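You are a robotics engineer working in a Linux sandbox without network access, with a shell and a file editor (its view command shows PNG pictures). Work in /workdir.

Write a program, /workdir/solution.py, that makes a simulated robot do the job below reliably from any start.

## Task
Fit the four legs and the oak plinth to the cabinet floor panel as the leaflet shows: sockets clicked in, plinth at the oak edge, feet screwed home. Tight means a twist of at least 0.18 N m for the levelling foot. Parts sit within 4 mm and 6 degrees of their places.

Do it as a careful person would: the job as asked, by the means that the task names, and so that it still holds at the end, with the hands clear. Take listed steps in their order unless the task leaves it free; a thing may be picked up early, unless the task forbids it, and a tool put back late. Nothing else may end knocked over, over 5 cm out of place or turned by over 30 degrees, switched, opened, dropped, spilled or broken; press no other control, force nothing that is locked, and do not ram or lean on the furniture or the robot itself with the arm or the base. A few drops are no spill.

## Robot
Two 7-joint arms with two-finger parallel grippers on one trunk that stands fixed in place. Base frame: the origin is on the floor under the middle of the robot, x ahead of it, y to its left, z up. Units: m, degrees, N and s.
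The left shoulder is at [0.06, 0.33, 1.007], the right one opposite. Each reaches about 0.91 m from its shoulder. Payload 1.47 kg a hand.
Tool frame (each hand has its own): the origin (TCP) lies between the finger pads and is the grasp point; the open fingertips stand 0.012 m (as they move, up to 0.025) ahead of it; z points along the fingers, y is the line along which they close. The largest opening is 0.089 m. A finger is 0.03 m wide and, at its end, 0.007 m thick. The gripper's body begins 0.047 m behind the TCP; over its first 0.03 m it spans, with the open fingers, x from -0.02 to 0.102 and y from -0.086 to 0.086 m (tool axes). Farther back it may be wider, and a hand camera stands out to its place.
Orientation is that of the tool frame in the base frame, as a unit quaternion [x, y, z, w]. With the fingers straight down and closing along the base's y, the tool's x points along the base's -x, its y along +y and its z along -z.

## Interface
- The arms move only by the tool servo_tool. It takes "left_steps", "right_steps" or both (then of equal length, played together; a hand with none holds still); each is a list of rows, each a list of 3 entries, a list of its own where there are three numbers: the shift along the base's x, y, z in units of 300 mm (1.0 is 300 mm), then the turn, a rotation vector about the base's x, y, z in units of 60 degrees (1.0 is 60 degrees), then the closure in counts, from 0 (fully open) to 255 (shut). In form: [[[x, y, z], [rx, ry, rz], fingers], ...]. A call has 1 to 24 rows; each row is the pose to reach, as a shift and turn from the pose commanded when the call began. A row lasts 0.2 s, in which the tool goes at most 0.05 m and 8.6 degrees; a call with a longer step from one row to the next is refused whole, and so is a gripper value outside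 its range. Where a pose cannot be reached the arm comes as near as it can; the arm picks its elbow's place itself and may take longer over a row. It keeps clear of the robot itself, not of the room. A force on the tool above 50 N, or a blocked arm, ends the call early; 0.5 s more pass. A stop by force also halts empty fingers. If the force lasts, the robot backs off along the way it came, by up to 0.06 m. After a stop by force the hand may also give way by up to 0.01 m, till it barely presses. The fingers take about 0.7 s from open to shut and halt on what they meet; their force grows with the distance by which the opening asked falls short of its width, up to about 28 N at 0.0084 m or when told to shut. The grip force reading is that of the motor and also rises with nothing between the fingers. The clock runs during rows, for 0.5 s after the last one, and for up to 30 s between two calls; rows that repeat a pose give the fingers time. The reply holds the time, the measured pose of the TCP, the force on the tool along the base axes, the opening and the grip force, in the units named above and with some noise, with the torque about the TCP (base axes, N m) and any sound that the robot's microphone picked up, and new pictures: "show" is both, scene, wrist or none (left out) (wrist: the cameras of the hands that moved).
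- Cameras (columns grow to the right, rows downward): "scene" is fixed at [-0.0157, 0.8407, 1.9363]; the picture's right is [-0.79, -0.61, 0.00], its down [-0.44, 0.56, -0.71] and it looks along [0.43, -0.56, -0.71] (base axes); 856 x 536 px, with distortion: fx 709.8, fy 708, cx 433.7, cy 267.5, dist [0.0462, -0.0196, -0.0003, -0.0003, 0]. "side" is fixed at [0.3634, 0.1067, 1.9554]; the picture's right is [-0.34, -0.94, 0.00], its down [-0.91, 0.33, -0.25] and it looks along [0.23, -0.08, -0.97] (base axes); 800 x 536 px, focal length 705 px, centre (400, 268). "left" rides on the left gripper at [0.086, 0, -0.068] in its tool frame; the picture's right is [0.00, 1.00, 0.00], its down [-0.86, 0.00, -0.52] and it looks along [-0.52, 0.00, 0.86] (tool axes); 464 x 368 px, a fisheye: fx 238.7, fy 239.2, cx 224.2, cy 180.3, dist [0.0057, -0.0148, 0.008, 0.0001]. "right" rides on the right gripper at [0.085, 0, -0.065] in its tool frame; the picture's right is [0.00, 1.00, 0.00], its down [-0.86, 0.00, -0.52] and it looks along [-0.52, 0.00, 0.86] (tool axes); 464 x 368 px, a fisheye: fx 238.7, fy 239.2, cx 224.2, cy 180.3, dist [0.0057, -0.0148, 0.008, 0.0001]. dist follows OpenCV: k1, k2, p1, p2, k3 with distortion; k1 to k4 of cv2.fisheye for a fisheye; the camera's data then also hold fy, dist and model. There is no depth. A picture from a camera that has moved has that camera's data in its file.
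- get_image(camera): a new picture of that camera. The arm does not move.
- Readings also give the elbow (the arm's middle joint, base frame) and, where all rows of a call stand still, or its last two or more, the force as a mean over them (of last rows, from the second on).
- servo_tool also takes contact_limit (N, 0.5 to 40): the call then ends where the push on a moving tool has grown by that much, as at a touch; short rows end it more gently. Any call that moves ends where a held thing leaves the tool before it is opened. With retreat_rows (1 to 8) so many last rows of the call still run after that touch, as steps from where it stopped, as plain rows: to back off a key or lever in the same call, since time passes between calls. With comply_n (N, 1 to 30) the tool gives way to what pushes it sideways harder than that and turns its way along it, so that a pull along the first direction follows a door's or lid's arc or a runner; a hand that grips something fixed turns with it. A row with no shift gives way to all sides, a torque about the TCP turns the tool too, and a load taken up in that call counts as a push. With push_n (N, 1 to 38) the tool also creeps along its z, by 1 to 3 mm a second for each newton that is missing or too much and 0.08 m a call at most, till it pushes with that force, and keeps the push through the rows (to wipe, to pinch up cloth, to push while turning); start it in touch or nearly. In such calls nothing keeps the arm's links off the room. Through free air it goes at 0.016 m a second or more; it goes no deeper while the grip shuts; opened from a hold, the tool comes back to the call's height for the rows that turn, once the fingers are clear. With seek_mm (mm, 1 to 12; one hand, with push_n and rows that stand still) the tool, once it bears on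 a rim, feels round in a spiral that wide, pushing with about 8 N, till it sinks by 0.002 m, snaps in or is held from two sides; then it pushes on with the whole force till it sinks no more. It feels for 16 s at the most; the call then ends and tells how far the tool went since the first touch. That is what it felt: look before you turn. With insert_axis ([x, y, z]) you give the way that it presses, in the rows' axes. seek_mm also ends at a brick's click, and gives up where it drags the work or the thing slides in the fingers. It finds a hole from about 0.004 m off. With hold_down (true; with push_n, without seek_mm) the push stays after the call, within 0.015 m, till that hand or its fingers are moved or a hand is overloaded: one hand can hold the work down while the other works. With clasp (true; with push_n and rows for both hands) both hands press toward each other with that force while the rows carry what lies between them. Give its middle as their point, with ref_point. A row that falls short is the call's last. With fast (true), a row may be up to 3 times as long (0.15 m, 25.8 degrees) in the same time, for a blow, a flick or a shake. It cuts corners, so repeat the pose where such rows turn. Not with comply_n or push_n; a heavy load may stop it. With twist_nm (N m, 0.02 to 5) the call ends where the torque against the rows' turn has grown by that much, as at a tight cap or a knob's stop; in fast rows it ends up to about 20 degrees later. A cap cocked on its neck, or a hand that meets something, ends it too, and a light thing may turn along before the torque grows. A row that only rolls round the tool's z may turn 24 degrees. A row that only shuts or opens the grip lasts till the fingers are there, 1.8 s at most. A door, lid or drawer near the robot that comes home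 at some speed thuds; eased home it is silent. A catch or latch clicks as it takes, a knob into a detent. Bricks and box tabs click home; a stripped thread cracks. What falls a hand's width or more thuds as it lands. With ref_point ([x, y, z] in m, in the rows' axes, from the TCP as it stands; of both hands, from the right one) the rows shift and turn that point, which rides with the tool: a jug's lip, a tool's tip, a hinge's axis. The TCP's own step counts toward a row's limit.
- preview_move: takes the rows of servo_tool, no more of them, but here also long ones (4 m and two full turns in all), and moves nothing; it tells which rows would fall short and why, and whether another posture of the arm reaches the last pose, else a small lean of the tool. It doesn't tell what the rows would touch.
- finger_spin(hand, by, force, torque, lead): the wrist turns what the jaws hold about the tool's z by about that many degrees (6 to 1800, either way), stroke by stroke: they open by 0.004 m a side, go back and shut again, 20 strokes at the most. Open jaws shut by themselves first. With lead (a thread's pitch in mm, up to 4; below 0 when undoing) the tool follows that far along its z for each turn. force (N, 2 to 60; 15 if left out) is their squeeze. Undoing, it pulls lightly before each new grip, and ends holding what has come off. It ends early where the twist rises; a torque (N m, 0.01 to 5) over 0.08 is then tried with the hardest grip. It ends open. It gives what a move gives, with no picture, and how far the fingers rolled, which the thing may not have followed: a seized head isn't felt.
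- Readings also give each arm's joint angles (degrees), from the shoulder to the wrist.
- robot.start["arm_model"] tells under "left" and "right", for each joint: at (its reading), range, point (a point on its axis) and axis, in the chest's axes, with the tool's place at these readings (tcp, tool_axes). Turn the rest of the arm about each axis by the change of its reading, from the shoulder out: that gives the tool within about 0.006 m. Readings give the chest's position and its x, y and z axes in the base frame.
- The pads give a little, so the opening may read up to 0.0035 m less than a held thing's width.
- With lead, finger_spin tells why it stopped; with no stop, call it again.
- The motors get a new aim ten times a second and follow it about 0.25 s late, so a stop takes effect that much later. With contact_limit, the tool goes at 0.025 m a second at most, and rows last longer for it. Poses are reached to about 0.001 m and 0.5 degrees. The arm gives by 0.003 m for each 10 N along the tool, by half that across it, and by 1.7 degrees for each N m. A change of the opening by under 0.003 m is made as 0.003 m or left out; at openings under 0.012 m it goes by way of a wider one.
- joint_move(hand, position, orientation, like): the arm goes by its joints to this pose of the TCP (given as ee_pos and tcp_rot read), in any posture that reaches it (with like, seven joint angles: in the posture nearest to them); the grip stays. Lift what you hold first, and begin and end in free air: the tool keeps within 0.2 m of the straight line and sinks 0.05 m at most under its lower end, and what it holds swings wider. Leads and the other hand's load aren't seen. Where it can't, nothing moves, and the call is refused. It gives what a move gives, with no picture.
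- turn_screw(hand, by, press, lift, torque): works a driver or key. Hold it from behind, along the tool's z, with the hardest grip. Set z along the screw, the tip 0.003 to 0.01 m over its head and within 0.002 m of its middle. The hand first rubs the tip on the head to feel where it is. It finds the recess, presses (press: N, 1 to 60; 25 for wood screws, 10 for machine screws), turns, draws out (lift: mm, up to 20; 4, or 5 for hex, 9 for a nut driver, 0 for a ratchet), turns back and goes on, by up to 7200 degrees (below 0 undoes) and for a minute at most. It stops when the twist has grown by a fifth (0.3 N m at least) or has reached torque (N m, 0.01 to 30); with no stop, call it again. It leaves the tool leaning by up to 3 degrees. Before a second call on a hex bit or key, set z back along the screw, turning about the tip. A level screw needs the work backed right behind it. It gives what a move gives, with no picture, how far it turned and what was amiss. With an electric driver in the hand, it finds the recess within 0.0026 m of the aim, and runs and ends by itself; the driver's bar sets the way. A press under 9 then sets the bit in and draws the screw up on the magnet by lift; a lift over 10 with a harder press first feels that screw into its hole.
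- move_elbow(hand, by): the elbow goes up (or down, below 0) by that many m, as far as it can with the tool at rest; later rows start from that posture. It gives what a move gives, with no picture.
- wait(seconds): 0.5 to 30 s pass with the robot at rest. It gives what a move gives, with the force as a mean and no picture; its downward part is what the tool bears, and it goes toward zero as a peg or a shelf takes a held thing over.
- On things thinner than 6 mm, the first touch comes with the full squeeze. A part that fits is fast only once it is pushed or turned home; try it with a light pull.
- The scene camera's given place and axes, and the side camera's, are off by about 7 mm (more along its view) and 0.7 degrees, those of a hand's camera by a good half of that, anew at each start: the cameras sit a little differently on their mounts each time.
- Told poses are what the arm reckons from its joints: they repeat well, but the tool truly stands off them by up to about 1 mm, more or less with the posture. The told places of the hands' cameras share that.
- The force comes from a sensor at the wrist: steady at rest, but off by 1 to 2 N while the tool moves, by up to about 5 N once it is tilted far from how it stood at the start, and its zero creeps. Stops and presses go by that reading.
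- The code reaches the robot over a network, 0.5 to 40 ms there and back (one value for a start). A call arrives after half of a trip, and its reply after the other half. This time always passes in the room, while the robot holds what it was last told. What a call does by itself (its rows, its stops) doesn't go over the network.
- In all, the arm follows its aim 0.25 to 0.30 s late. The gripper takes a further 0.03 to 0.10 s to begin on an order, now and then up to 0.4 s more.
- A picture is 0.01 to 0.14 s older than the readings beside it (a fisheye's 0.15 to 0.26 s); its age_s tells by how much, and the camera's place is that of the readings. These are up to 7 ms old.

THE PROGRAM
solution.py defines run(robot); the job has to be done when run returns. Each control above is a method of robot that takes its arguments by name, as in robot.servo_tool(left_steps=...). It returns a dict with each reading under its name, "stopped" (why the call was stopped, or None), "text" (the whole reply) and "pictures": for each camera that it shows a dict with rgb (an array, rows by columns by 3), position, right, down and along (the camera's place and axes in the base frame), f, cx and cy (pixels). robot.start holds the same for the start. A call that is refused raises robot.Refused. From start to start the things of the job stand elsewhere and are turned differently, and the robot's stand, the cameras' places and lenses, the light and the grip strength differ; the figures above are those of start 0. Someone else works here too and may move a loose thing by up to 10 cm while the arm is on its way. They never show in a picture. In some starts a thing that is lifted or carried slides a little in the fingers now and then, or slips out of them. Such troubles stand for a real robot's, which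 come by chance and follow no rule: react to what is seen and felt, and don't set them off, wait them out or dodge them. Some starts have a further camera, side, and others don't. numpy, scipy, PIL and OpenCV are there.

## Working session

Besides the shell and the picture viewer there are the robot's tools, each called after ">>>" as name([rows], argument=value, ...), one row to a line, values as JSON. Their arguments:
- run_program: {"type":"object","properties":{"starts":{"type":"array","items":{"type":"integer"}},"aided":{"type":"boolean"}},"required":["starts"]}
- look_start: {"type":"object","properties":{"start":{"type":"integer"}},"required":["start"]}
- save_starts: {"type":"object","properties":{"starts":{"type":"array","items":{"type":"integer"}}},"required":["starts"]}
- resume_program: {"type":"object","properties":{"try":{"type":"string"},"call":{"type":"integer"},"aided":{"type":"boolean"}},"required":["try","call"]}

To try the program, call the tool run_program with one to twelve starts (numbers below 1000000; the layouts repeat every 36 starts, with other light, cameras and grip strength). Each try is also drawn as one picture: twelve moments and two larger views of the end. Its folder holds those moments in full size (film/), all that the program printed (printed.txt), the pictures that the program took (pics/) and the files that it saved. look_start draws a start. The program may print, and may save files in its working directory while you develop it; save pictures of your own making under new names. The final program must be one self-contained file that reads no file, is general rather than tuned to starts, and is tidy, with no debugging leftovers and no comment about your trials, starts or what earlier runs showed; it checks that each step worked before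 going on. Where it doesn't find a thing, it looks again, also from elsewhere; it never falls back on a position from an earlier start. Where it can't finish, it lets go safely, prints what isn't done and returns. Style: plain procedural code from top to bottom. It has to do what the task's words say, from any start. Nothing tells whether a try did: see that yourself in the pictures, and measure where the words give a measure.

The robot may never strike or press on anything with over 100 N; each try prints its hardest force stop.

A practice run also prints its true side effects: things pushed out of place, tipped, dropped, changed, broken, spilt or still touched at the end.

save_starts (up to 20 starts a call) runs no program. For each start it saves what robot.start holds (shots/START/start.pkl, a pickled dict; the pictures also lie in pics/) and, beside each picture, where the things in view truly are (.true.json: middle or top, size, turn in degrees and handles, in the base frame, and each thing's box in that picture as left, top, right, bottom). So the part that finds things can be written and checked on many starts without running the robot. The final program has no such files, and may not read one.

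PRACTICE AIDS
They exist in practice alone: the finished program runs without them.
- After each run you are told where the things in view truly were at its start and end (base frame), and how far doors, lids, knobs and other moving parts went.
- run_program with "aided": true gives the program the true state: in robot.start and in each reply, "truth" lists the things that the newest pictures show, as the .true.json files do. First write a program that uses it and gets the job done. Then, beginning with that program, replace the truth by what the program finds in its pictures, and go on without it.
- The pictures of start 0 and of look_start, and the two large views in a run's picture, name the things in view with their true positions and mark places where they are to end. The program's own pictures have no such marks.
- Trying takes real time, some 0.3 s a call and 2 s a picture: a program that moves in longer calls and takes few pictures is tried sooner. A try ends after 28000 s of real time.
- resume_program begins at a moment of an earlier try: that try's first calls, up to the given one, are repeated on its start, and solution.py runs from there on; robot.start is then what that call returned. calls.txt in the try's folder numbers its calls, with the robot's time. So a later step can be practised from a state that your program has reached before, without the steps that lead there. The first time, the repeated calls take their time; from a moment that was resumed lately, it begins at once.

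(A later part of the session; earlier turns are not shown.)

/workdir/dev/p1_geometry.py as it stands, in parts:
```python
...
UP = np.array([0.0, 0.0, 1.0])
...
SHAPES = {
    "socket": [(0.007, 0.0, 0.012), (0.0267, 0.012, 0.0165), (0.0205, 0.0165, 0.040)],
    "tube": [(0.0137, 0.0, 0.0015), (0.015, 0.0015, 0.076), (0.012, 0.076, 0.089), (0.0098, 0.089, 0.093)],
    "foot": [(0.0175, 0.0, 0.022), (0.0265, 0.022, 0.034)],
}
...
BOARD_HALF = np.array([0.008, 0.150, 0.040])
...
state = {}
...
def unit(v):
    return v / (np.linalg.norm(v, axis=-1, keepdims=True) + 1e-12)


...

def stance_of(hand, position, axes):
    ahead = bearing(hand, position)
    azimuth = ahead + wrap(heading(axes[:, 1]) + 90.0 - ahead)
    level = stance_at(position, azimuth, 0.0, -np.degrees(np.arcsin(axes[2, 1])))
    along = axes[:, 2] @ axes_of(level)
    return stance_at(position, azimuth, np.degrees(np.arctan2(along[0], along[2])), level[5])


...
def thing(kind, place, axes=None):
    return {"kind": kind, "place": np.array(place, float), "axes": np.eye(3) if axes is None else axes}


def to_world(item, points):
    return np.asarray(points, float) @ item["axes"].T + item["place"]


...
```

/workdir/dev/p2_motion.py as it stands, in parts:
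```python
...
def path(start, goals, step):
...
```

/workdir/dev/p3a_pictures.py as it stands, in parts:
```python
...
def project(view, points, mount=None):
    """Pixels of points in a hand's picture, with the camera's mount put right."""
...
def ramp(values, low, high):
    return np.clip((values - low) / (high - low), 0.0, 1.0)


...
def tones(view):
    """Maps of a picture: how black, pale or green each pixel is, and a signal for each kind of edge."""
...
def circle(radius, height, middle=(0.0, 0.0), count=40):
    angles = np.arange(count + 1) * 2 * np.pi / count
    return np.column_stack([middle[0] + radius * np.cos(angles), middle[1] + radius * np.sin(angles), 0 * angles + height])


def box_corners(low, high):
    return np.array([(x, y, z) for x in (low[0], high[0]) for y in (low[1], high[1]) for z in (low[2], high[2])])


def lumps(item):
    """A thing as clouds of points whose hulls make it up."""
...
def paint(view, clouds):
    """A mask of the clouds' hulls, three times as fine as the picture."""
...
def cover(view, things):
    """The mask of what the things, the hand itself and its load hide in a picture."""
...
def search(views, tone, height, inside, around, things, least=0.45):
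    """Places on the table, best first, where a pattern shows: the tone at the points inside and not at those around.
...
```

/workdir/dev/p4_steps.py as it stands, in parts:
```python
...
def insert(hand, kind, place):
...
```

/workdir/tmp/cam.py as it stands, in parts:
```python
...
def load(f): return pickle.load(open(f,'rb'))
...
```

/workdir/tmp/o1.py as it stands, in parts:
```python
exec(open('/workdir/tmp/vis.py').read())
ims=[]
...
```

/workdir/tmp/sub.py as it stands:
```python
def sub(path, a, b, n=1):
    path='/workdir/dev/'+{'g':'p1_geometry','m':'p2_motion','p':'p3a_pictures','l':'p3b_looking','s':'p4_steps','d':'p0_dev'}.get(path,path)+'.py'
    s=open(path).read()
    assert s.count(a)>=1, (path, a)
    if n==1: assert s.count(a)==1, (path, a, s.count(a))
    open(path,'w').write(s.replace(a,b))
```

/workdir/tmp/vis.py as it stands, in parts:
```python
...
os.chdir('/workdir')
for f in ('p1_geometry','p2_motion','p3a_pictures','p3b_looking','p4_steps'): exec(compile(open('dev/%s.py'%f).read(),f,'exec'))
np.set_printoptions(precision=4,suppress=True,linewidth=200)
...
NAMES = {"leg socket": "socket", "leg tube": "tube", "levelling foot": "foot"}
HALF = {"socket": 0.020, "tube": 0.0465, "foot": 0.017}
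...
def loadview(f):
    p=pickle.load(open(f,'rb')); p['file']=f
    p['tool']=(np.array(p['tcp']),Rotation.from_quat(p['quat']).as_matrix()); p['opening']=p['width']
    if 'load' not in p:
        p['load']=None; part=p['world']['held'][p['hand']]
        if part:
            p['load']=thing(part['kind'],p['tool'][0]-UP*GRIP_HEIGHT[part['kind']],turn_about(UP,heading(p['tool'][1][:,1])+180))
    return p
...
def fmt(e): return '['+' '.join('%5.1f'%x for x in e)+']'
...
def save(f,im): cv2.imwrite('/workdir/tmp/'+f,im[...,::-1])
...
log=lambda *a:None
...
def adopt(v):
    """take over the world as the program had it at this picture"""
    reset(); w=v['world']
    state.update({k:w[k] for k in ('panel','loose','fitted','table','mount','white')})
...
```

View /workdir/tmp/a.png

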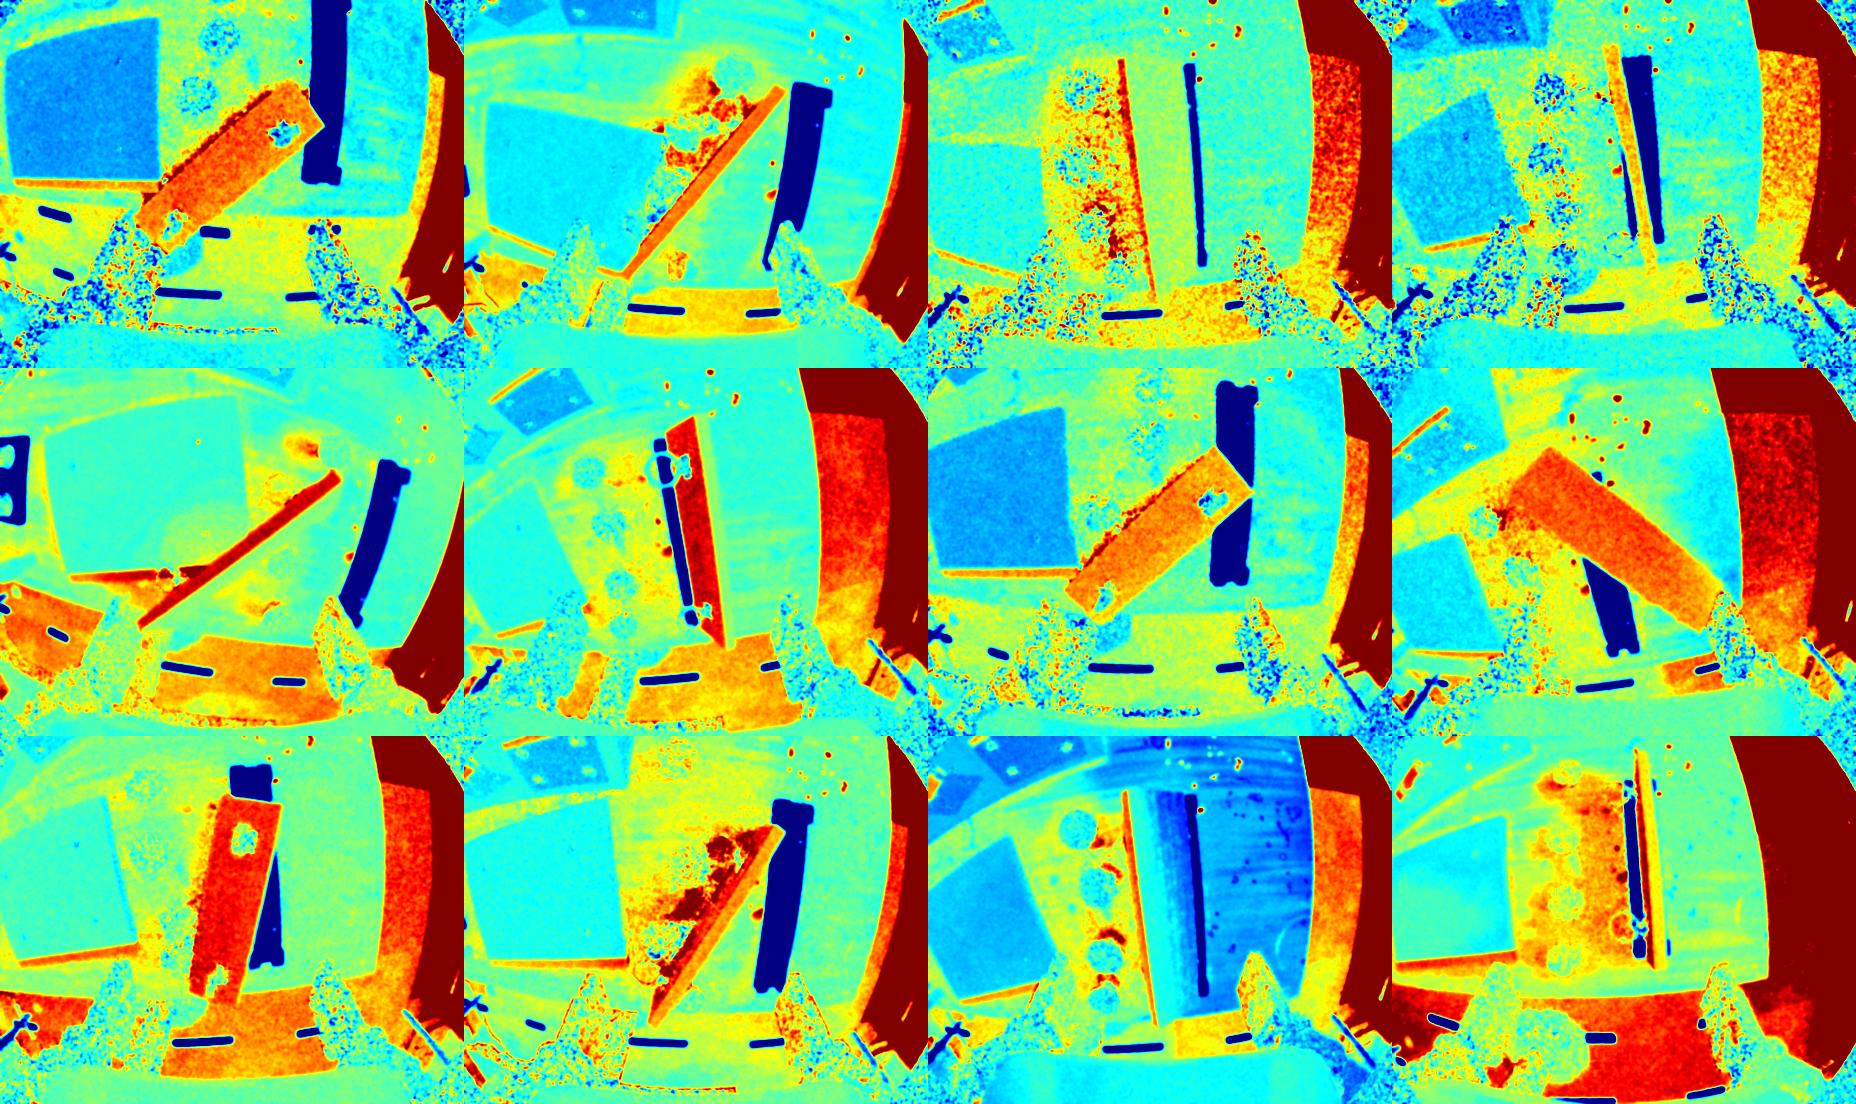

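```bash
cd /workdir && cat > tmp/lst.py <<'E'
exec(open('/workdir/tmp/vis.py').read())
import re
cases=[]
for d in sorted(glob.glob('runs/023_*')):
    L=open(d+'/log.txt').read().split('\n')
    for i,l in enumerate(L):
        if l.startswith('FELL') and '([' in l:
            kind=l.split()[1]; c,yaw,tilt=eval(l.split(']',1)[1])[0]
            pics=[]
            for m in L[i+1:]:
                if m.startswith(('PLAN','FELL')) or 'survey' in m: break
                q=re.search(r'picture (\d+) (\w+) round',m)
                if q: pics.append('%s/v_%03d_%s_round.pkl'%(d,int(q[1]),q[2][0]))
            if len(pics)==3: cases.append((kind,c,yaw,tilt,pics))
pickle.dump(cases,open('tmp/cases.pkl','wb'))
for k,c in enumerate(cases): print(k,c[:4],c[4][0][9:-12])
E
python3 tmp/lst.py | awk '{printf "%s; ", $0} NR%2==0 {print ""}'; python3 - <<'E'
exec(open('/workdir/tmp/vis.py').read())
cases=pickle.load(open('tmp/cases.pkl','rb'))
ims=[]
for k,(kind,c,yaw,tilt,pics) in enumerate(cases):
    if kind=='tube':
        v=loadview(pics[1]); adopt(v); u=project(v,np.array(c)).astype(int)
        im=cv2.getRectSubPix(v['rgb'],(120,120),tuple(map(float,u))); im=cv2.resize(im,None,fx=2,fy=2,interpolation=cv2.INTER_CUBIC)
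        cv2.putText(im,str(k),(3,14),0,0.5,(255,0,0),1); ims.append(im)
while len(ims)%7: ims.append(0*ims[0])
save('a.png',np.vstack([np.hstack(ims[i:i+7]) for i in range(0,len(ims),7)]))
E
```

```text
0 ('plinth', [0.577, -0.302, 0.778], -46.0, 89) start1/v_013; 1 ('socket', [0.6, 0.035, 0.767], -103.0, 0) start1/v_023; 
2 ('tube', [0.606, 0.247, 0.763], 113.0, 80) start1/v_036; 3 ('tube', [0.671, 0.297, 0.773], 175.0, 90) start1/v_041; 
4 ('plinth', [0.694, -0.309, 0.78], -28.0, 0) start103/v_013; 5 ('socket', [0.606, 0.115, 0.765], 103.0, 104) start103/v_022; 
6 ('socket', [0.67, 0.123, 0.76], -42.0, 30) start103/v_027; 7 ('foot', [0.552, -0.326, 0.757], -98.0, 0) start103/v_045; 
8 ('plinth', [0.711, -0.405, 0.767], 0.0, 53) start117/v_013; 9 ('socket', [0.619, -0.002, 0.767], -124.0, 0) start117/v_023; 
10 ('tube', [0.659, 0.022, 0.773], -163.0, 90) start117/v_034; 11 ('plinth', [0.719, -0.282, 0.771], -34.0, 22) start2/v_013; 
12 ('socket', [0.681, 0.361, 0.76], -98.0, 30) start2/v_022; 13 ('socket', [0.633, 0.028, 0.767], -108.0, 0) start2/v_028; 
14 ('foot', [0.53, -0.328, 0.763], -164.0, 67) start2/v_044; 15 ('foot', [0.774, -0.263, 0.763], 122.0, 67) start2/v_048; 
16 ('socket', [0.752, 0.376, 0.76], 9.0, 0) start3/v_023; 17 ('tube', [0.7, 0.412, 0.755], -82.0, 90) start3/v_036; 
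18 ('tube', [0.615, 0.016, 0.805], -105.0, 0) start3/v_042; 19 ('foot', [0.614, 0.016, 0.862], -26.0, 0) start3/v_052; 
20 ('foot', [0.752, -0.324, 0.757], -71.0, 0) start3/v_057; 21 ('plinth', [0.713, -0.405, 0.767], 0.0, 53) start4/v_013; 
22 ('socket', [0.648, 0.028, 0.766], -107.0, 0) start4/v_025; 23 ('tube', [0.665, 0.204, 0.805], -94.0, 0) start4/v_034; 
24 ('tube', [0.572, 0.194, 0.755], -127.0, 90) start4/v_039; 25 ('tube', [0.648, 0.027, 0.811], -115.0, 0) start4/v_045; 
26 ('plinth', [0.716, -0.439, 0.808], 0.0, 29) start45/v_013; 27 ('socket', [0.555, 0.498, 0.765], 127.0, 104) start45/v_022; 
28 ('tube', [0.659, -0.183, 0.805], -105.0, 0) start45/v_033; 29 ('tube', [0.558, 0.157, 0.755], -119.0, 90) start45/v_038; 
30 ('foot', [0.595, 0.009, 0.781], -66.0, 67) start45/v_050; 31 ('foot', [0.603, 0.123, 0.763], 29.0, 67) start45/v_055; 
32 ('plinth', [0.704, -0.405, 0.806], 5.0, 0) start6/v_013; 33 ('socket', [0.61, -0.031, 0.778], -123.0, 30) start6/v_022; 
34 ('socket', [0.638, 0.095, 0.765], 161.0, 104) start6/v_027; 35 ('tube', [0.603, 0.163, 0.755], 15.0, 90) start6/v_036; 
36 ('tube', [0.704, 0.144, 0.755], 96.0, 90) start6/v_041; 37 ('foot', [0.685, -0.327, 0.757], 81.0, 180) start6/v_052; 
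38 ('plinth', [0.631, -0.33, 0.779], -46.0, 89) start60/v_013; 39 ('socket', [0.632, 0.03, 0.766], -107.0, 0) start60/v_023; 
40 ('socket', [0.633, 0.03, 0.794], -119.0, 0) start60/v_029; 41 ('tube', [0.634, 0.031, 0.839], -112.0, 0) start60/v_039; 
42 ('tube', [0.55, 0.158, 0.755], -132.0, 90) start60/v_044; 43 ('foot', [0.743, -0.095, 0.775], -100.0, 180) start60/v_055; 
44 ('plinth', [0.685, -0.207, 0.787], -38.0, 32) start7/v_013; 45 ('socket', [0.681, 0.203, 0.803], -129.0, 29) start7/v_022; 
46 ('socket', [0.93, 0.228, 0.76], -72.0, 30) start7/v_027; 47 ('tube', [0.572, 0.337, 0.755], -145.0, 90) start7/v_036; 
48 ('tube', [0.675, 0.088, 0.755], 111.0, 90) start7/v_041; 49 ('tube', [0.64, 0.002, 0.805], -124.0, 0) start7/v_047; 
50 ('foot', [0.758, -0.335, 0.763], -103.0, 67) start7/v_057; 51 ('plinth', [0.756, -0.478, 0.77], 40.0, 61) start70/v_013; 
52 ('socket', [0.65, 0.02, 0.767], -108.0, 0) start70/v_025; 53 ('tube', [0.595, -0.084, 0.773], -16.0, 90) start70/v_034; 
54 ('tube', [0.54, 0.058, 0.755], -94.0, 90) start70/v_039; 55 ('tube', [0.634, 0.153, 0.755], -137.0, 90) start70/v_044; 
56 ('foot', [0.691, -0.075, 0.775], 3.0, 180) start70/v_053; 57 ('plinth', [0.666, -0.392, 0.787], -16.0, 71) start80/v_013; 
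58 ('socket', [0.653, -0.001, 0.767], -123.0, 0) start80/v_023; 59 ('socket', [0.651, -0.009, 0.795], -94.0, 0) start80/v_029; 
60 ('tube', [0.685, 0.217, 0.773], -145.0, 90) start80/v_041; 61 ('tube', [0.643, 0.111, 0.755], -155.0, 90) start80/v_046; 
62 ('foot', [0.807, -0.263, 0.757], 49.0, 180) start80/v_055; 
```

View /workdir/tmp/a.png

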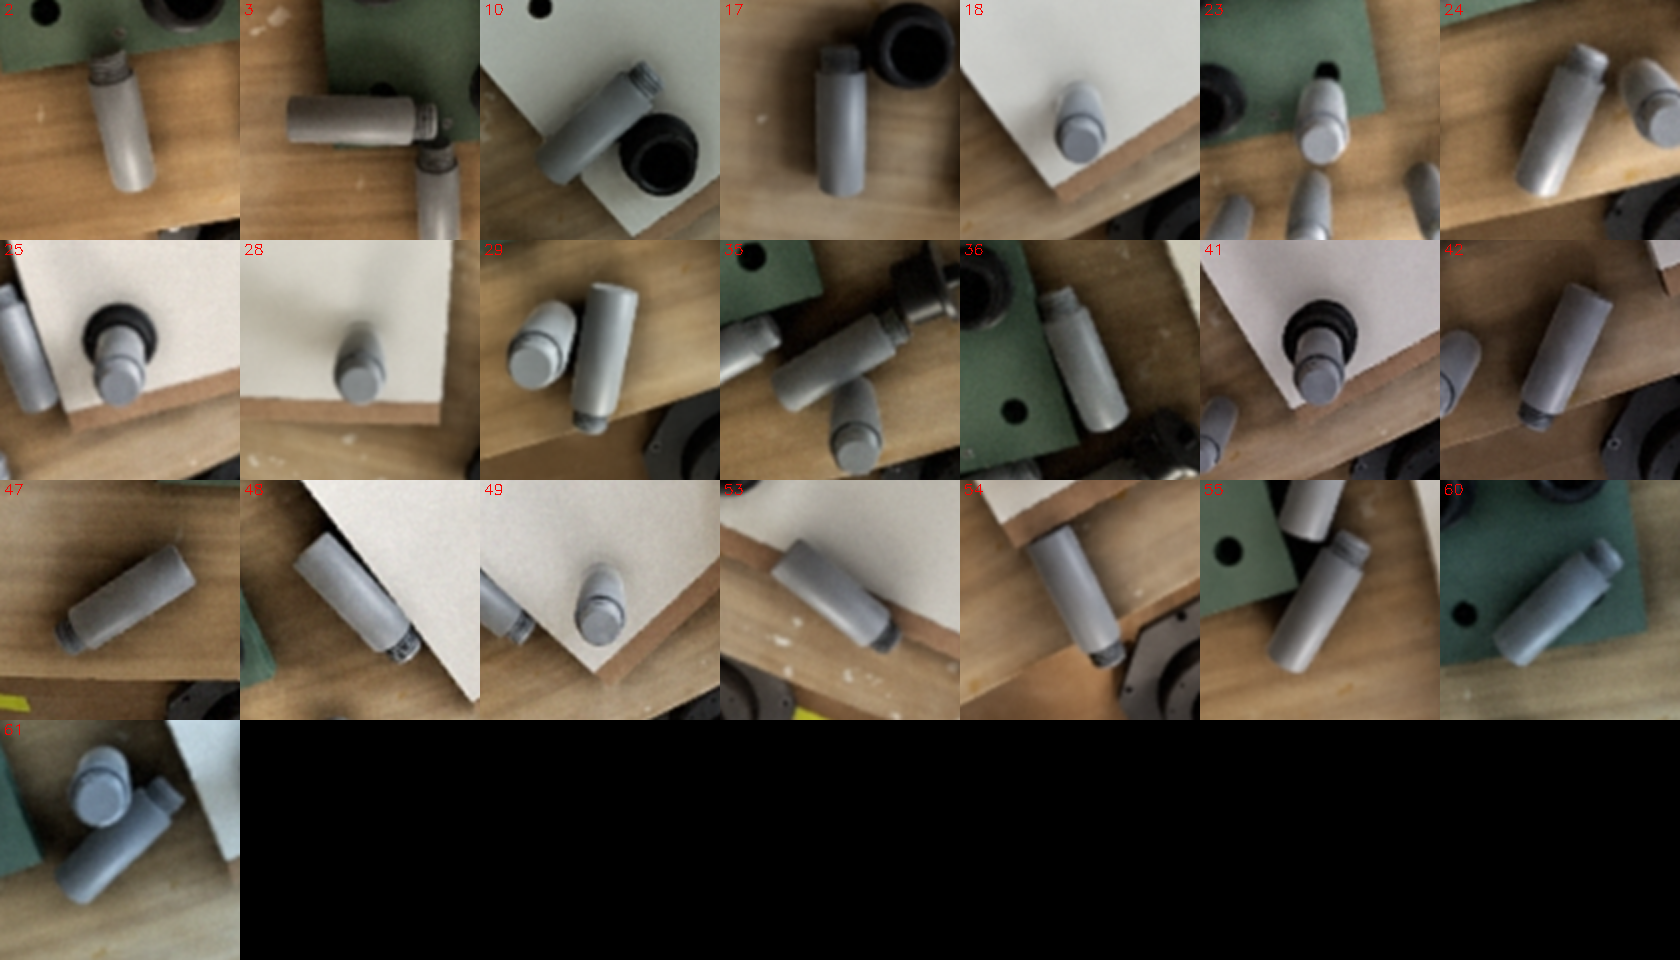

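```bash
cd /workdir && python3 -c "
import scipy,cv2,numpy; print(scipy.__version__,cv2.__version__,numpy.__version__)
import pickle; v=pickle.load(open('runs/023_start4/v_014_r_round.pkl','rb')); print([t for t in v['truth'] if 'plinth' in t['name']][0]); print([t for t in v['truth'] if 'foot' in t['name']][0])
v=pickle.load(open('runs/023_start7/v_037_l_round.pkl','rb')); print([t for t in v['truth'] if 'tube' in t['name']])"
cat > dev/p3c_fallen.py <<'E'


# ---------------------------------------------------------------- parts that lie anyhow

def edge_nearness(view):
    """For eight directions: how near each pixel is to an edge that runs that way."""
    if "nearness" not in view:
        colour = np.log(ndimage.gaussian_filter(view["rgb"] / state["white"][view["hand"]], (0.9, 0.9, 0)) + 15.0)
        colour = colour + 2.0 * (colour - colour.mean(2, keepdims=True))
        down, right = np.gradient(colour.astype(np.float32), axis=(0, 1))
        slopes = [np.linalg.norm(np.cos(a) * down - np.sin(a) * right, axis=2) for a in np.arange(8, dtype=np.float32) * np.pi / 8]
        maps = []
        for k in range(8):
            slope = np.maximum(slopes[k] - slopes[k - 4], 0.0)
            strength = slope / (slope + P["d0"])
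            maps.append(np.mean([cv2.dilate(strength, np.ones((size, size))) for size in P["sizes"]], axis=0))
        view["nearness"] = np.array(maps)
    return view["nearness"]


def ridges(kind):
    """Points along the edges of a part's hull, from its middle, with each edge's direction and its two faces' normals."""
    if kind == "plinth":
        corners, step = box_corners(-BOARD_HALF, BOARD_HALF), 0.025
    else:
        corners, step = np.vstack([circle(r, z - middle_height(kind), count=16)[1:] for r, *ends in SHAPES[kind] for z in ends]), 0.010
    hull, rows = ConvexHull(corners), []
    for face, neighbours in enumerate(hull.neighbors):
        for k, other in enumerate(neighbours):
            normals = hull.equations[[face, other], :3]
            if face < other and normals[0] @ normals[1] < 0.999:
                a, b = corners[np.delete(hull.simplices[face], k)]
                count = max(round(np.linalg.norm(b - a) / step), 1)
                rows += [[a + (b - a) * (n + 0.5) / count, unit(b - a), *normals] for n in range(count)]
    return np.moveaxis(rows, 1, 0)


def middle_height(kind):
    return BOARD_HALF[2] if kind == "plinth" else SHAPES[kind][-1][2] / 2


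def innards(kind):
    """Points within a part, from its middle."""
    if kind == "plinth":
        return np.array([[0.0, y, z] for y in (-0.135, -0.055, 0.0, 0.055, 0.135) for z in (-0.028, 0.0, 0.028)])
    return np.vstack([circle(0.7 * r, z - middle_height(kind), count=4)[1:] for r, a, b in SHAPES[kind] for z in np.arange(a + 0.003, b, 0.012)])


def axes_from(angles):
    return Rotation.from_euler("ZXY", angles, degrees=True).as_matrix()


def pick(image, pixels, *layer):
    columns, rows = np.moveaxis(np.clip(np.round(pixels).astype(int), 0, np.array(image.shape[:-3:-1]) - 1), -1, 0)
    return image[(*layer, rows, columns)]


def likeness(kind, model, pictures, middles, axes):
    """How well each of many poses of a part agrees with the pictures' edges and tones."""
    (points, directions, left, right), inner = model
    edges, tone, weight, count = np.zeros((4, len(middles)))
    for view, free in pictures:
        sight = np.einsum("nji,nj->ni", axes, view["position"] - middles)[:, None] - points
        facing = (np.einsum("nmi,mi->nm", sight, left) > 0).astype(int) + (np.einsum("nmi,mi->nm", sight, right) > 0)
        which, ridge = np.nonzero(facing > 0 if kind == "plinth" else facing == 1)
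        ends = np.einsum("nij,knj->kni", axes[which], [points[ridge], points[ridge] + 0.002 * directions[ridge]]) + middles[which]
        pixels, onward = project(view, ends)
        way = np.round(np.arctan2(*(onward - pixels).T[::-1]) * 8 / np.pi).astype(int) % 8
        seen = pick(free, pixels)
        edges += np.bincount(which, np.where(seen, pick(edge_nearness(view), pixels, way), P["unseen"]), len(middles))
        weight += np.bincount(which, minlength=len(middles))
        pixels = project(view, np.einsum("nij,mj->nmi", axes, inner) + middles[:, None])
        tone += np.where(pick(free, pixels), pick(tones(view)[TONE[kind]], pixels), 0.7).mean(1) / len(pictures)
    return edges / weight + P["tone"] * (tone - 1.0)


def fit_anyhow(kind, views, near, spread, known):
    """The pose within some way of a place in which a part agrees best with the pictures, and how well it does."""
    model = ridges(kind), innards(kind)
    pictures = [(view, cover(view, known)[1::3, 1::3] == 0) for view in views]

    def poses(values):
        x, y, lift, *angles = values
        axes = axes_from(np.column_stack(angles))
        depth = (axes[:, 2] @ model[0][0].T).min(1)
        return np.column_stack([near[0] + x, near[1] + y, state["table"] + lift - depth]), axes

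    bounds = [(-spread, spread)] * 2 + ([(-0.003, 0.04), (-10, 190), (-12, 12), (-100, 100)] if kind == "plinth" else [(-0.003, 0.05), (-190, 190), (0, 0), (-10, 190)])
    fit = differential_evolution(lambda values: -likeness(kind, model, pictures, *poses(values)), bounds, P["strategy"], maxiter=P["iter"][kind == "plinth"],
                                 popsize=P["pop"][kind == "plinth"], mutation=P["mut"], recombination=P["cr"], tol=P["tol"], seed=P["seed"], polish=False, updating="deferred", vectorized=True)
    (middle,), (axes,) = poses(fit.x[:, None])
    return thing(kind, middle - axes[:, 2] * middle_height(kind), axes), -fit.fun
E
python3 - <<'E'
import sys; sys.path.insert(0,'/workdir/tmp')
from sub import sub
sub('g','from scipy.optimize import least_squares\n','from scipy.optimize import differential_evolution, least_squares\nfrom scipy.spatial import ConvexHull\n')
sub('g','WANTED = {','TONE = {"socket": "black", "tube": "grey", "foot": "black", "plinth": "wooden"}\nWANTED = {')
sub('p','''            "green": leafy,
''','''            "green": leafy,
            "wooden": ramp(warm, 0.04, 0.08),
''')
sub('p','''    return view["tones"]

''','''        view["tones"]["grey"] = view["tones"]["pale"] * ramp(total / ndimage.grey_closing(total, 41), 0.92, 0.80)
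    return view["tones"]

''')
E
sed -i "s/'p3b_looking',/'p3c_fallen','p3b_looking',/" tmp/vis.py
cat >> tmp/vis.py <<'E'
P=dict(d0=0.04,sizes=(1,3,7,15),unseen=0.4,tone=0.5,strategy='rand1bin',iter=(80,150),pop=(20,80),mut=(0.4,0.9),cr=0.9,tol=0.01,seed=1)
def draw(view,items,k=2,crop=None):
    im=cv2.resize((255*(view['rgb']/255.)**0.7).astype(np.uint8),None,fx=k,fy=k,interpolation=cv2.INTER_CUBIC)
    for it in items:
        m=cv2.resize(paint(view,lumps(it)),im.shape[1::-1],interpolation=cv2.INTER_NEAREST); im[(m>0)&(cv2.erode(m,np.ones((3,3)))==0)]=(255,0,0)
    if crop is not None:
        u=project(view,np.array(crop[0]))*k; im=cv2.getRectSubPix(im,(crop[1],crop[1]),tuple(map(float,u)))
    return im
def sheet(f,ims,cols):
    ims=list(ims)
    while len(ims)%cols: ims.append(0*ims[0])
    save(f,np.vstack([np.hstack(ims[i:i+cols]) for i in range(0,len(ims),cols)]))
def tilt_of(it): return np.degrees(np.arccos(np.clip(it['axes'][2,2],-1,1)))
def centre_of(it): return to_world(it,[0.028,0,0.04] if it['kind']=='plinth' else [0,0,HALF[it['kind']]])
def upright_true(views,but):
    out=[]
    for v in views:
        for t in v['truth']:
            if t['name'] in NAMES and t['tilt']<3 and np.linalg.norm(np.array(t['centre'])-but)>0.01:
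                it=thing(NAMES[t['name']],np.array(t['centre'])-UP*HALF[NAMES[t['name']]])
                if not any(np.linalg.norm(o['place']-it['place'])<.01 for o in out): out.append(it)
    return out
E
cat > tmp/f1.py <<'E'
exec(open('/workdir/tmp/vis.py').read())
cases=pickle.load(open('tmp/cases.pkl','rb'))
kinds=sys.argv[1].split(','); exec(sys.argv[2] if len(sys.argv)>2 else '')
ims=[]; rng=np.random.default_rng(0)
for k,(kind,c,yaw,tilt,pics) in enumerate(cases):
    if kind not in kinds: continue
    V=[loadview(f) for f in pics]; adopt(V[0])
    c=np.array(min((t['centre'] for v in V for t in v['truth'] if kind in t['name']),key=lambda p:np.linalg.norm(np.array(p)-c)))
    t0=time.time(); sp=0.15 if kind=='plinth' else 0.03
    it,sc=fit_anyhow(kind,V,c+rng.uniform(-.5,.5,3)*sp,sp,upright_true(V,c))
    print(k,kind,'%.3f'%sc,fmt(1000*(centre_of(it)-c)),'tilt %.0f true %d'%(tilt_of(it),tilt),'%.1fs'%(time.time()-t0),flush=True)
    im=draw(V[1],[it],1 if kind=='plinth' else 2,None if kind=='plinth' else (c,200)); cv2.putText(im,str(k),(3,14),0,0.5,(255,255,0),1); ims.append(im)
sheet('a.png',ims,4 if kinds==['plinth'] else 8)
E
python3 tmp/f1.py plinth
```

```text
1.16.1 4.12.0 2.3.5
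{'name': 'oak plinth', 'centre': [0.713, -0.405, 0.767], 'size': [0.3, 0.068, 0.08], 'yaw': 0.0, 'tilt': 53, 'foot_top_z': [0.716, 0.818]}
{'name': 'levelling foot', 'centre': [0.573, -0.336, 0.757], 'size': [0.054, 0.054, 0.034], 'yaw': -108.0, 'tilt': 0, 'foot_top_z': [0.74, 0.774]}
[{'name': 'leg tube', 'centre': [0.582, 0.143, 0.787], 'size': [0.03, 0.03, 0.093], 'yaw': -112.0, 'tilt': 0, 'foot_top_z': [0.74, 0.833]}, {'name': 'leg tube', 'centre': [0.555, 0.212, 0.787], 'size': [0.03, 0.03, 0.093], 'yaw': -117.0, 'tilt': 0, 'foot_top_z': [0.74, 0.833]}, {'name': 'leg tube', 'centre': [0.572, 0.337, 0.755], 'size': [0.03, 0.03, 0.093], 'yaw': -145.0, 'tilt': 90, 'foot_top_z': [0.735, 0.775]}, {'name': 'leg tube', 'centre': [0.707, 0.382, 0.787], 'size': [0.03, 0.03, 0.093], 'yaw': -117.0, 'tilt': 0, 'foot_top_z': [0.74, 0.833]}]Traceback (most recent call last):
    return self._mapfunc(func, iterable)
           ~~~~~~~~~~~~~^^^^^^^^^^^^^^^^
    return np.atleast_1d(func(x.T))
                         ~~~~^^^^^
    return self.f(x, *self.args)
           ~~~~~~^^^^^^^^^^^^^^^
TypeError: fit_anyhow.<locals>.<lambda>() takes 1 positional argument but 9 were given

The above exception was the direct cause of the following exception:

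Traceback (most recent call last):
TypeError: The map-like callable must be of the form f(func, iterable)

The above exception was the direct cause of the following exception:

Traceback (most recent call last):
  File "/workdir/tmp/f1.py", line 10, in <module>
    it,sc=fit_anyhow(kind,V,c+rng.uniform(-.5,.5,3)*sp,sp,upright_true(V,c))
          ~~~~~~~~~~^^^^^^^^^^^^^^^^^^^^^^^^^^^^^^^^^^^^^^^^^^^^^^^^^^^^^^^^
  File "p3c_fallen", line 89, in fit_anyhow
RuntimeError: The map-like callable must be of the form f(func, iterable), returning a sequence of numbers the same length as 'iterable'
```

View /workdir/tmp/a.png

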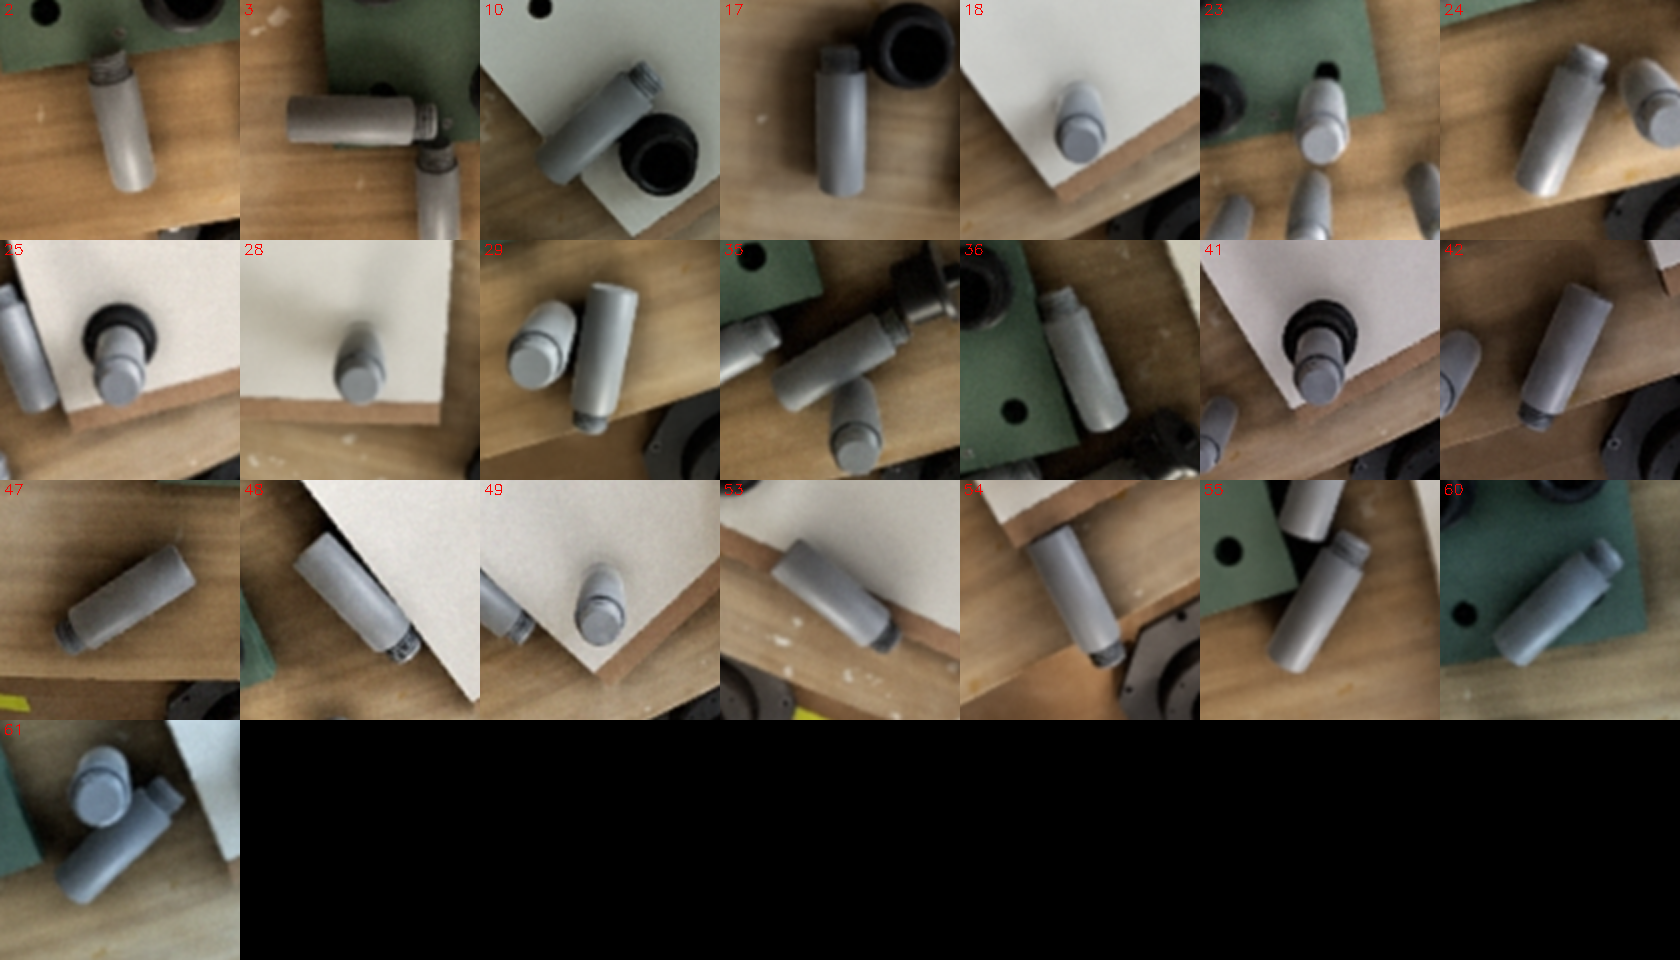

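```bash
cd /workdir && sed -i 's/bounds, P\["strategy"\]/bounds, strategy=P["strategy"]/' dev/p3c_fallen.py && python3 tmp/f1.py plinth 2>&1 | tail -20
```

```text
0 plinth 0.834 [  4.8  -0.3 -53.0] tilt 82 true 89 4.8s
4 plinth 0.811 [  1.9   1.1  -0.5] tilt 1 true 0 4.2s
8 plinth 0.815 [  0.7   1.6  -4.0] tilt 54 true 53 3.8s
11 plinth 0.847 [  1.4   1.1  -1.6] tilt 22 true 22 4.6s
21 plinth 0.660 [ -6.5  54.4  25.2] tilt 14 true 53 5.9s
26 plinth 0.817 [  0.6   2.1   0.2] tilt 28 true 29 3.0s
32 plinth 0.809 [  1.0   0.8   2.3] tilt 1 true 0 4.2s
38 plinth 0.851 [  1.1  -1.5 -54.9] tilt 90 true 89 3.7s
44 plinth 0.763 [  2.2   0.8  -2.1] tilt 33 true 32 3.3s
51 plinth 0.712 [ -0.2   1.9  -3.4] tilt 60 true 61 5.5s
57 plinth 0.830 [  1.4  -8.1  -3.0] tilt 88 true 71 3.0s
```

```bash
cd /workdir && cat > tmp/f2.py <<'E'
exec(open('/workdir/tmp/vis.py').read())
cases=pickle.load(open('tmp/cases.pkl','rb'))
exec(sys.argv[1]); rng=np.random.default_rng(0); out=[]; t0=time.time()
for k,(kind,c,yaw,tilt,pics) in enumerate(cases):
    if kind!='plinth': continue
    V=[loadview(f) for f in pics]; adopt(V[0]); c=np.array(c); s=''
    for P['seed'] in range(3):
        it,sc=fit_anyhow(kind,V,c+rng.uniform(-.5,.5,3)*0.15,0.15,upright_true(V,c))
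        e=min(np.linalg.norm(to_world(it,[x,0,.04])-c) for x in (.028,-.028)); s+='%s%.2f '%(' ' if e<0.007 else '*',sc)
    out.append('%d:%s'%(k,s))
print(sys.argv[1],'%.0fs'%(time.time()-t0),sum(o.count('*') for o in out),'bad\n  ',' '.join(out))
E
export OMP_NUM_THREADS=1 OPENBLAS_NUM_THREADS=1
(python3 tmp/f2.py "pass"; python3 tmp/f2.py "P.update(sizes=(1,5,11,23))") & (python3 tmp/f2.py "P.update(d0=0.025)"; python3 tmp/f2.py "P.update(cr=0.7,mut=(0.2,0.7))"); wait
```

```text
P.update(d0=0.025) 142s 7 bad
   0: 0.88  0.88  0.88  4: 0.86  0.86  0.86  8: 0.85  0.85  0.85  11: 0.88  0.88  0.88  21:*0.70 *0.71 *0.70  26: 0.86  0.86  0.86  32: 0.85  0.86  0.86  38: 0.89  0.89  0.89  44: 0.80  0.81  0.81  51: 0.78  0.79 *0.73  57:*0.88 *0.87 *0.87 
pass 145s 6 bad
   0: 0.84  0.83  0.83  4: 0.81  0.81  0.81  8: 0.82  0.82  0.82  11: 0.85  0.85  0.85  21:*0.66 *0.66  0.67  26: 0.81  0.81  0.81  32: 0.81  0.81  0.81  38: 0.85  0.85  0.85  44: 0.76  0.76  0.76  51: 0.71  0.72 *0.67  57:*0.83 *0.83 *0.83 
P.update(cr=0.7,mut=(0.2,0.7)) 116s 6 bad
   0: 0.83  0.84  0.83  4: 0.81  0.81  0.81  8: 0.82  0.82  0.82  11: 0.85  0.85  0.85  21:*0.67 *0.68 *0.68  26: 0.82  0.82  0.82  32: 0.81  0.80  0.81  38: 0.85  0.85  0.85  44: 0.76  0.77  0.77  51: 0.71  0.72 *0.67  57: 0.83 *0.83 *0.83 
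P.update(sizes=(1,5,11,23)) 132s 6 bad
   0: 0.84  0.84  0.84  4: 0.83  0.83  0.83  8: 0.82  0.82  0.82  11: 0.86  0.86  0.85  21:*0.70 *0.72 *0.70  26: 0.83  0.84  0.83  32: 0.82  0.82  0.82  38: 0.86  0.86  0.86  44: 0.78  0.78  0.78  51: 0.73  0.73 *0.69  57:*0.84 *0.84  0.84 
```

```bash
cd /workdir && cat > tmp/f3.py <<'E'
exec(open('/workdir/tmp/vis.py').read())
cases=pickle.load(open('tmp/cases.pkl','rb')); ims=[]
for k in (21,57,51):
    kind,c,yaw,tilt,pics=cases[k]
    V=[loadview(f) for f in pics]; adopt(V[0]); c=np.array(c)
    print([[ (t['centre'],t['tilt']) for t in v['truth'] if 'plinth' in t['name']] for v in V])
    it,sc=fit_anyhow(kind,V,c,0.05,upright_true(V,c)); print(sc,tilt_of(it))
    ims+=[draw(v,[it],2,(c,560)) for v in V]
sheet('a.png',ims,3)
E
python3 tmp/f3.py
```

```text
[[([0.713, -0.405, 0.767], 53)], [([0.713, -0.405, 0.767], 53)], [([0.713, -0.405, 0.767], 53)]]
0.6861081089878768 53.363393884708984
[[([0.666, -0.392, 0.787], 71)], [([0.666, -0.392, 0.787], 71)], [([0.666, -0.392, 0.787], 71)]]
0.8275185034829569 91.9497754651064
[[([0.756, -0.478, 0.77], 61)], [([0.756, -0.478, 0.77], 61)], [([0.756, -0.478, 0.77], 61)]]
0.7145471717372085 60.549755514954114
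```

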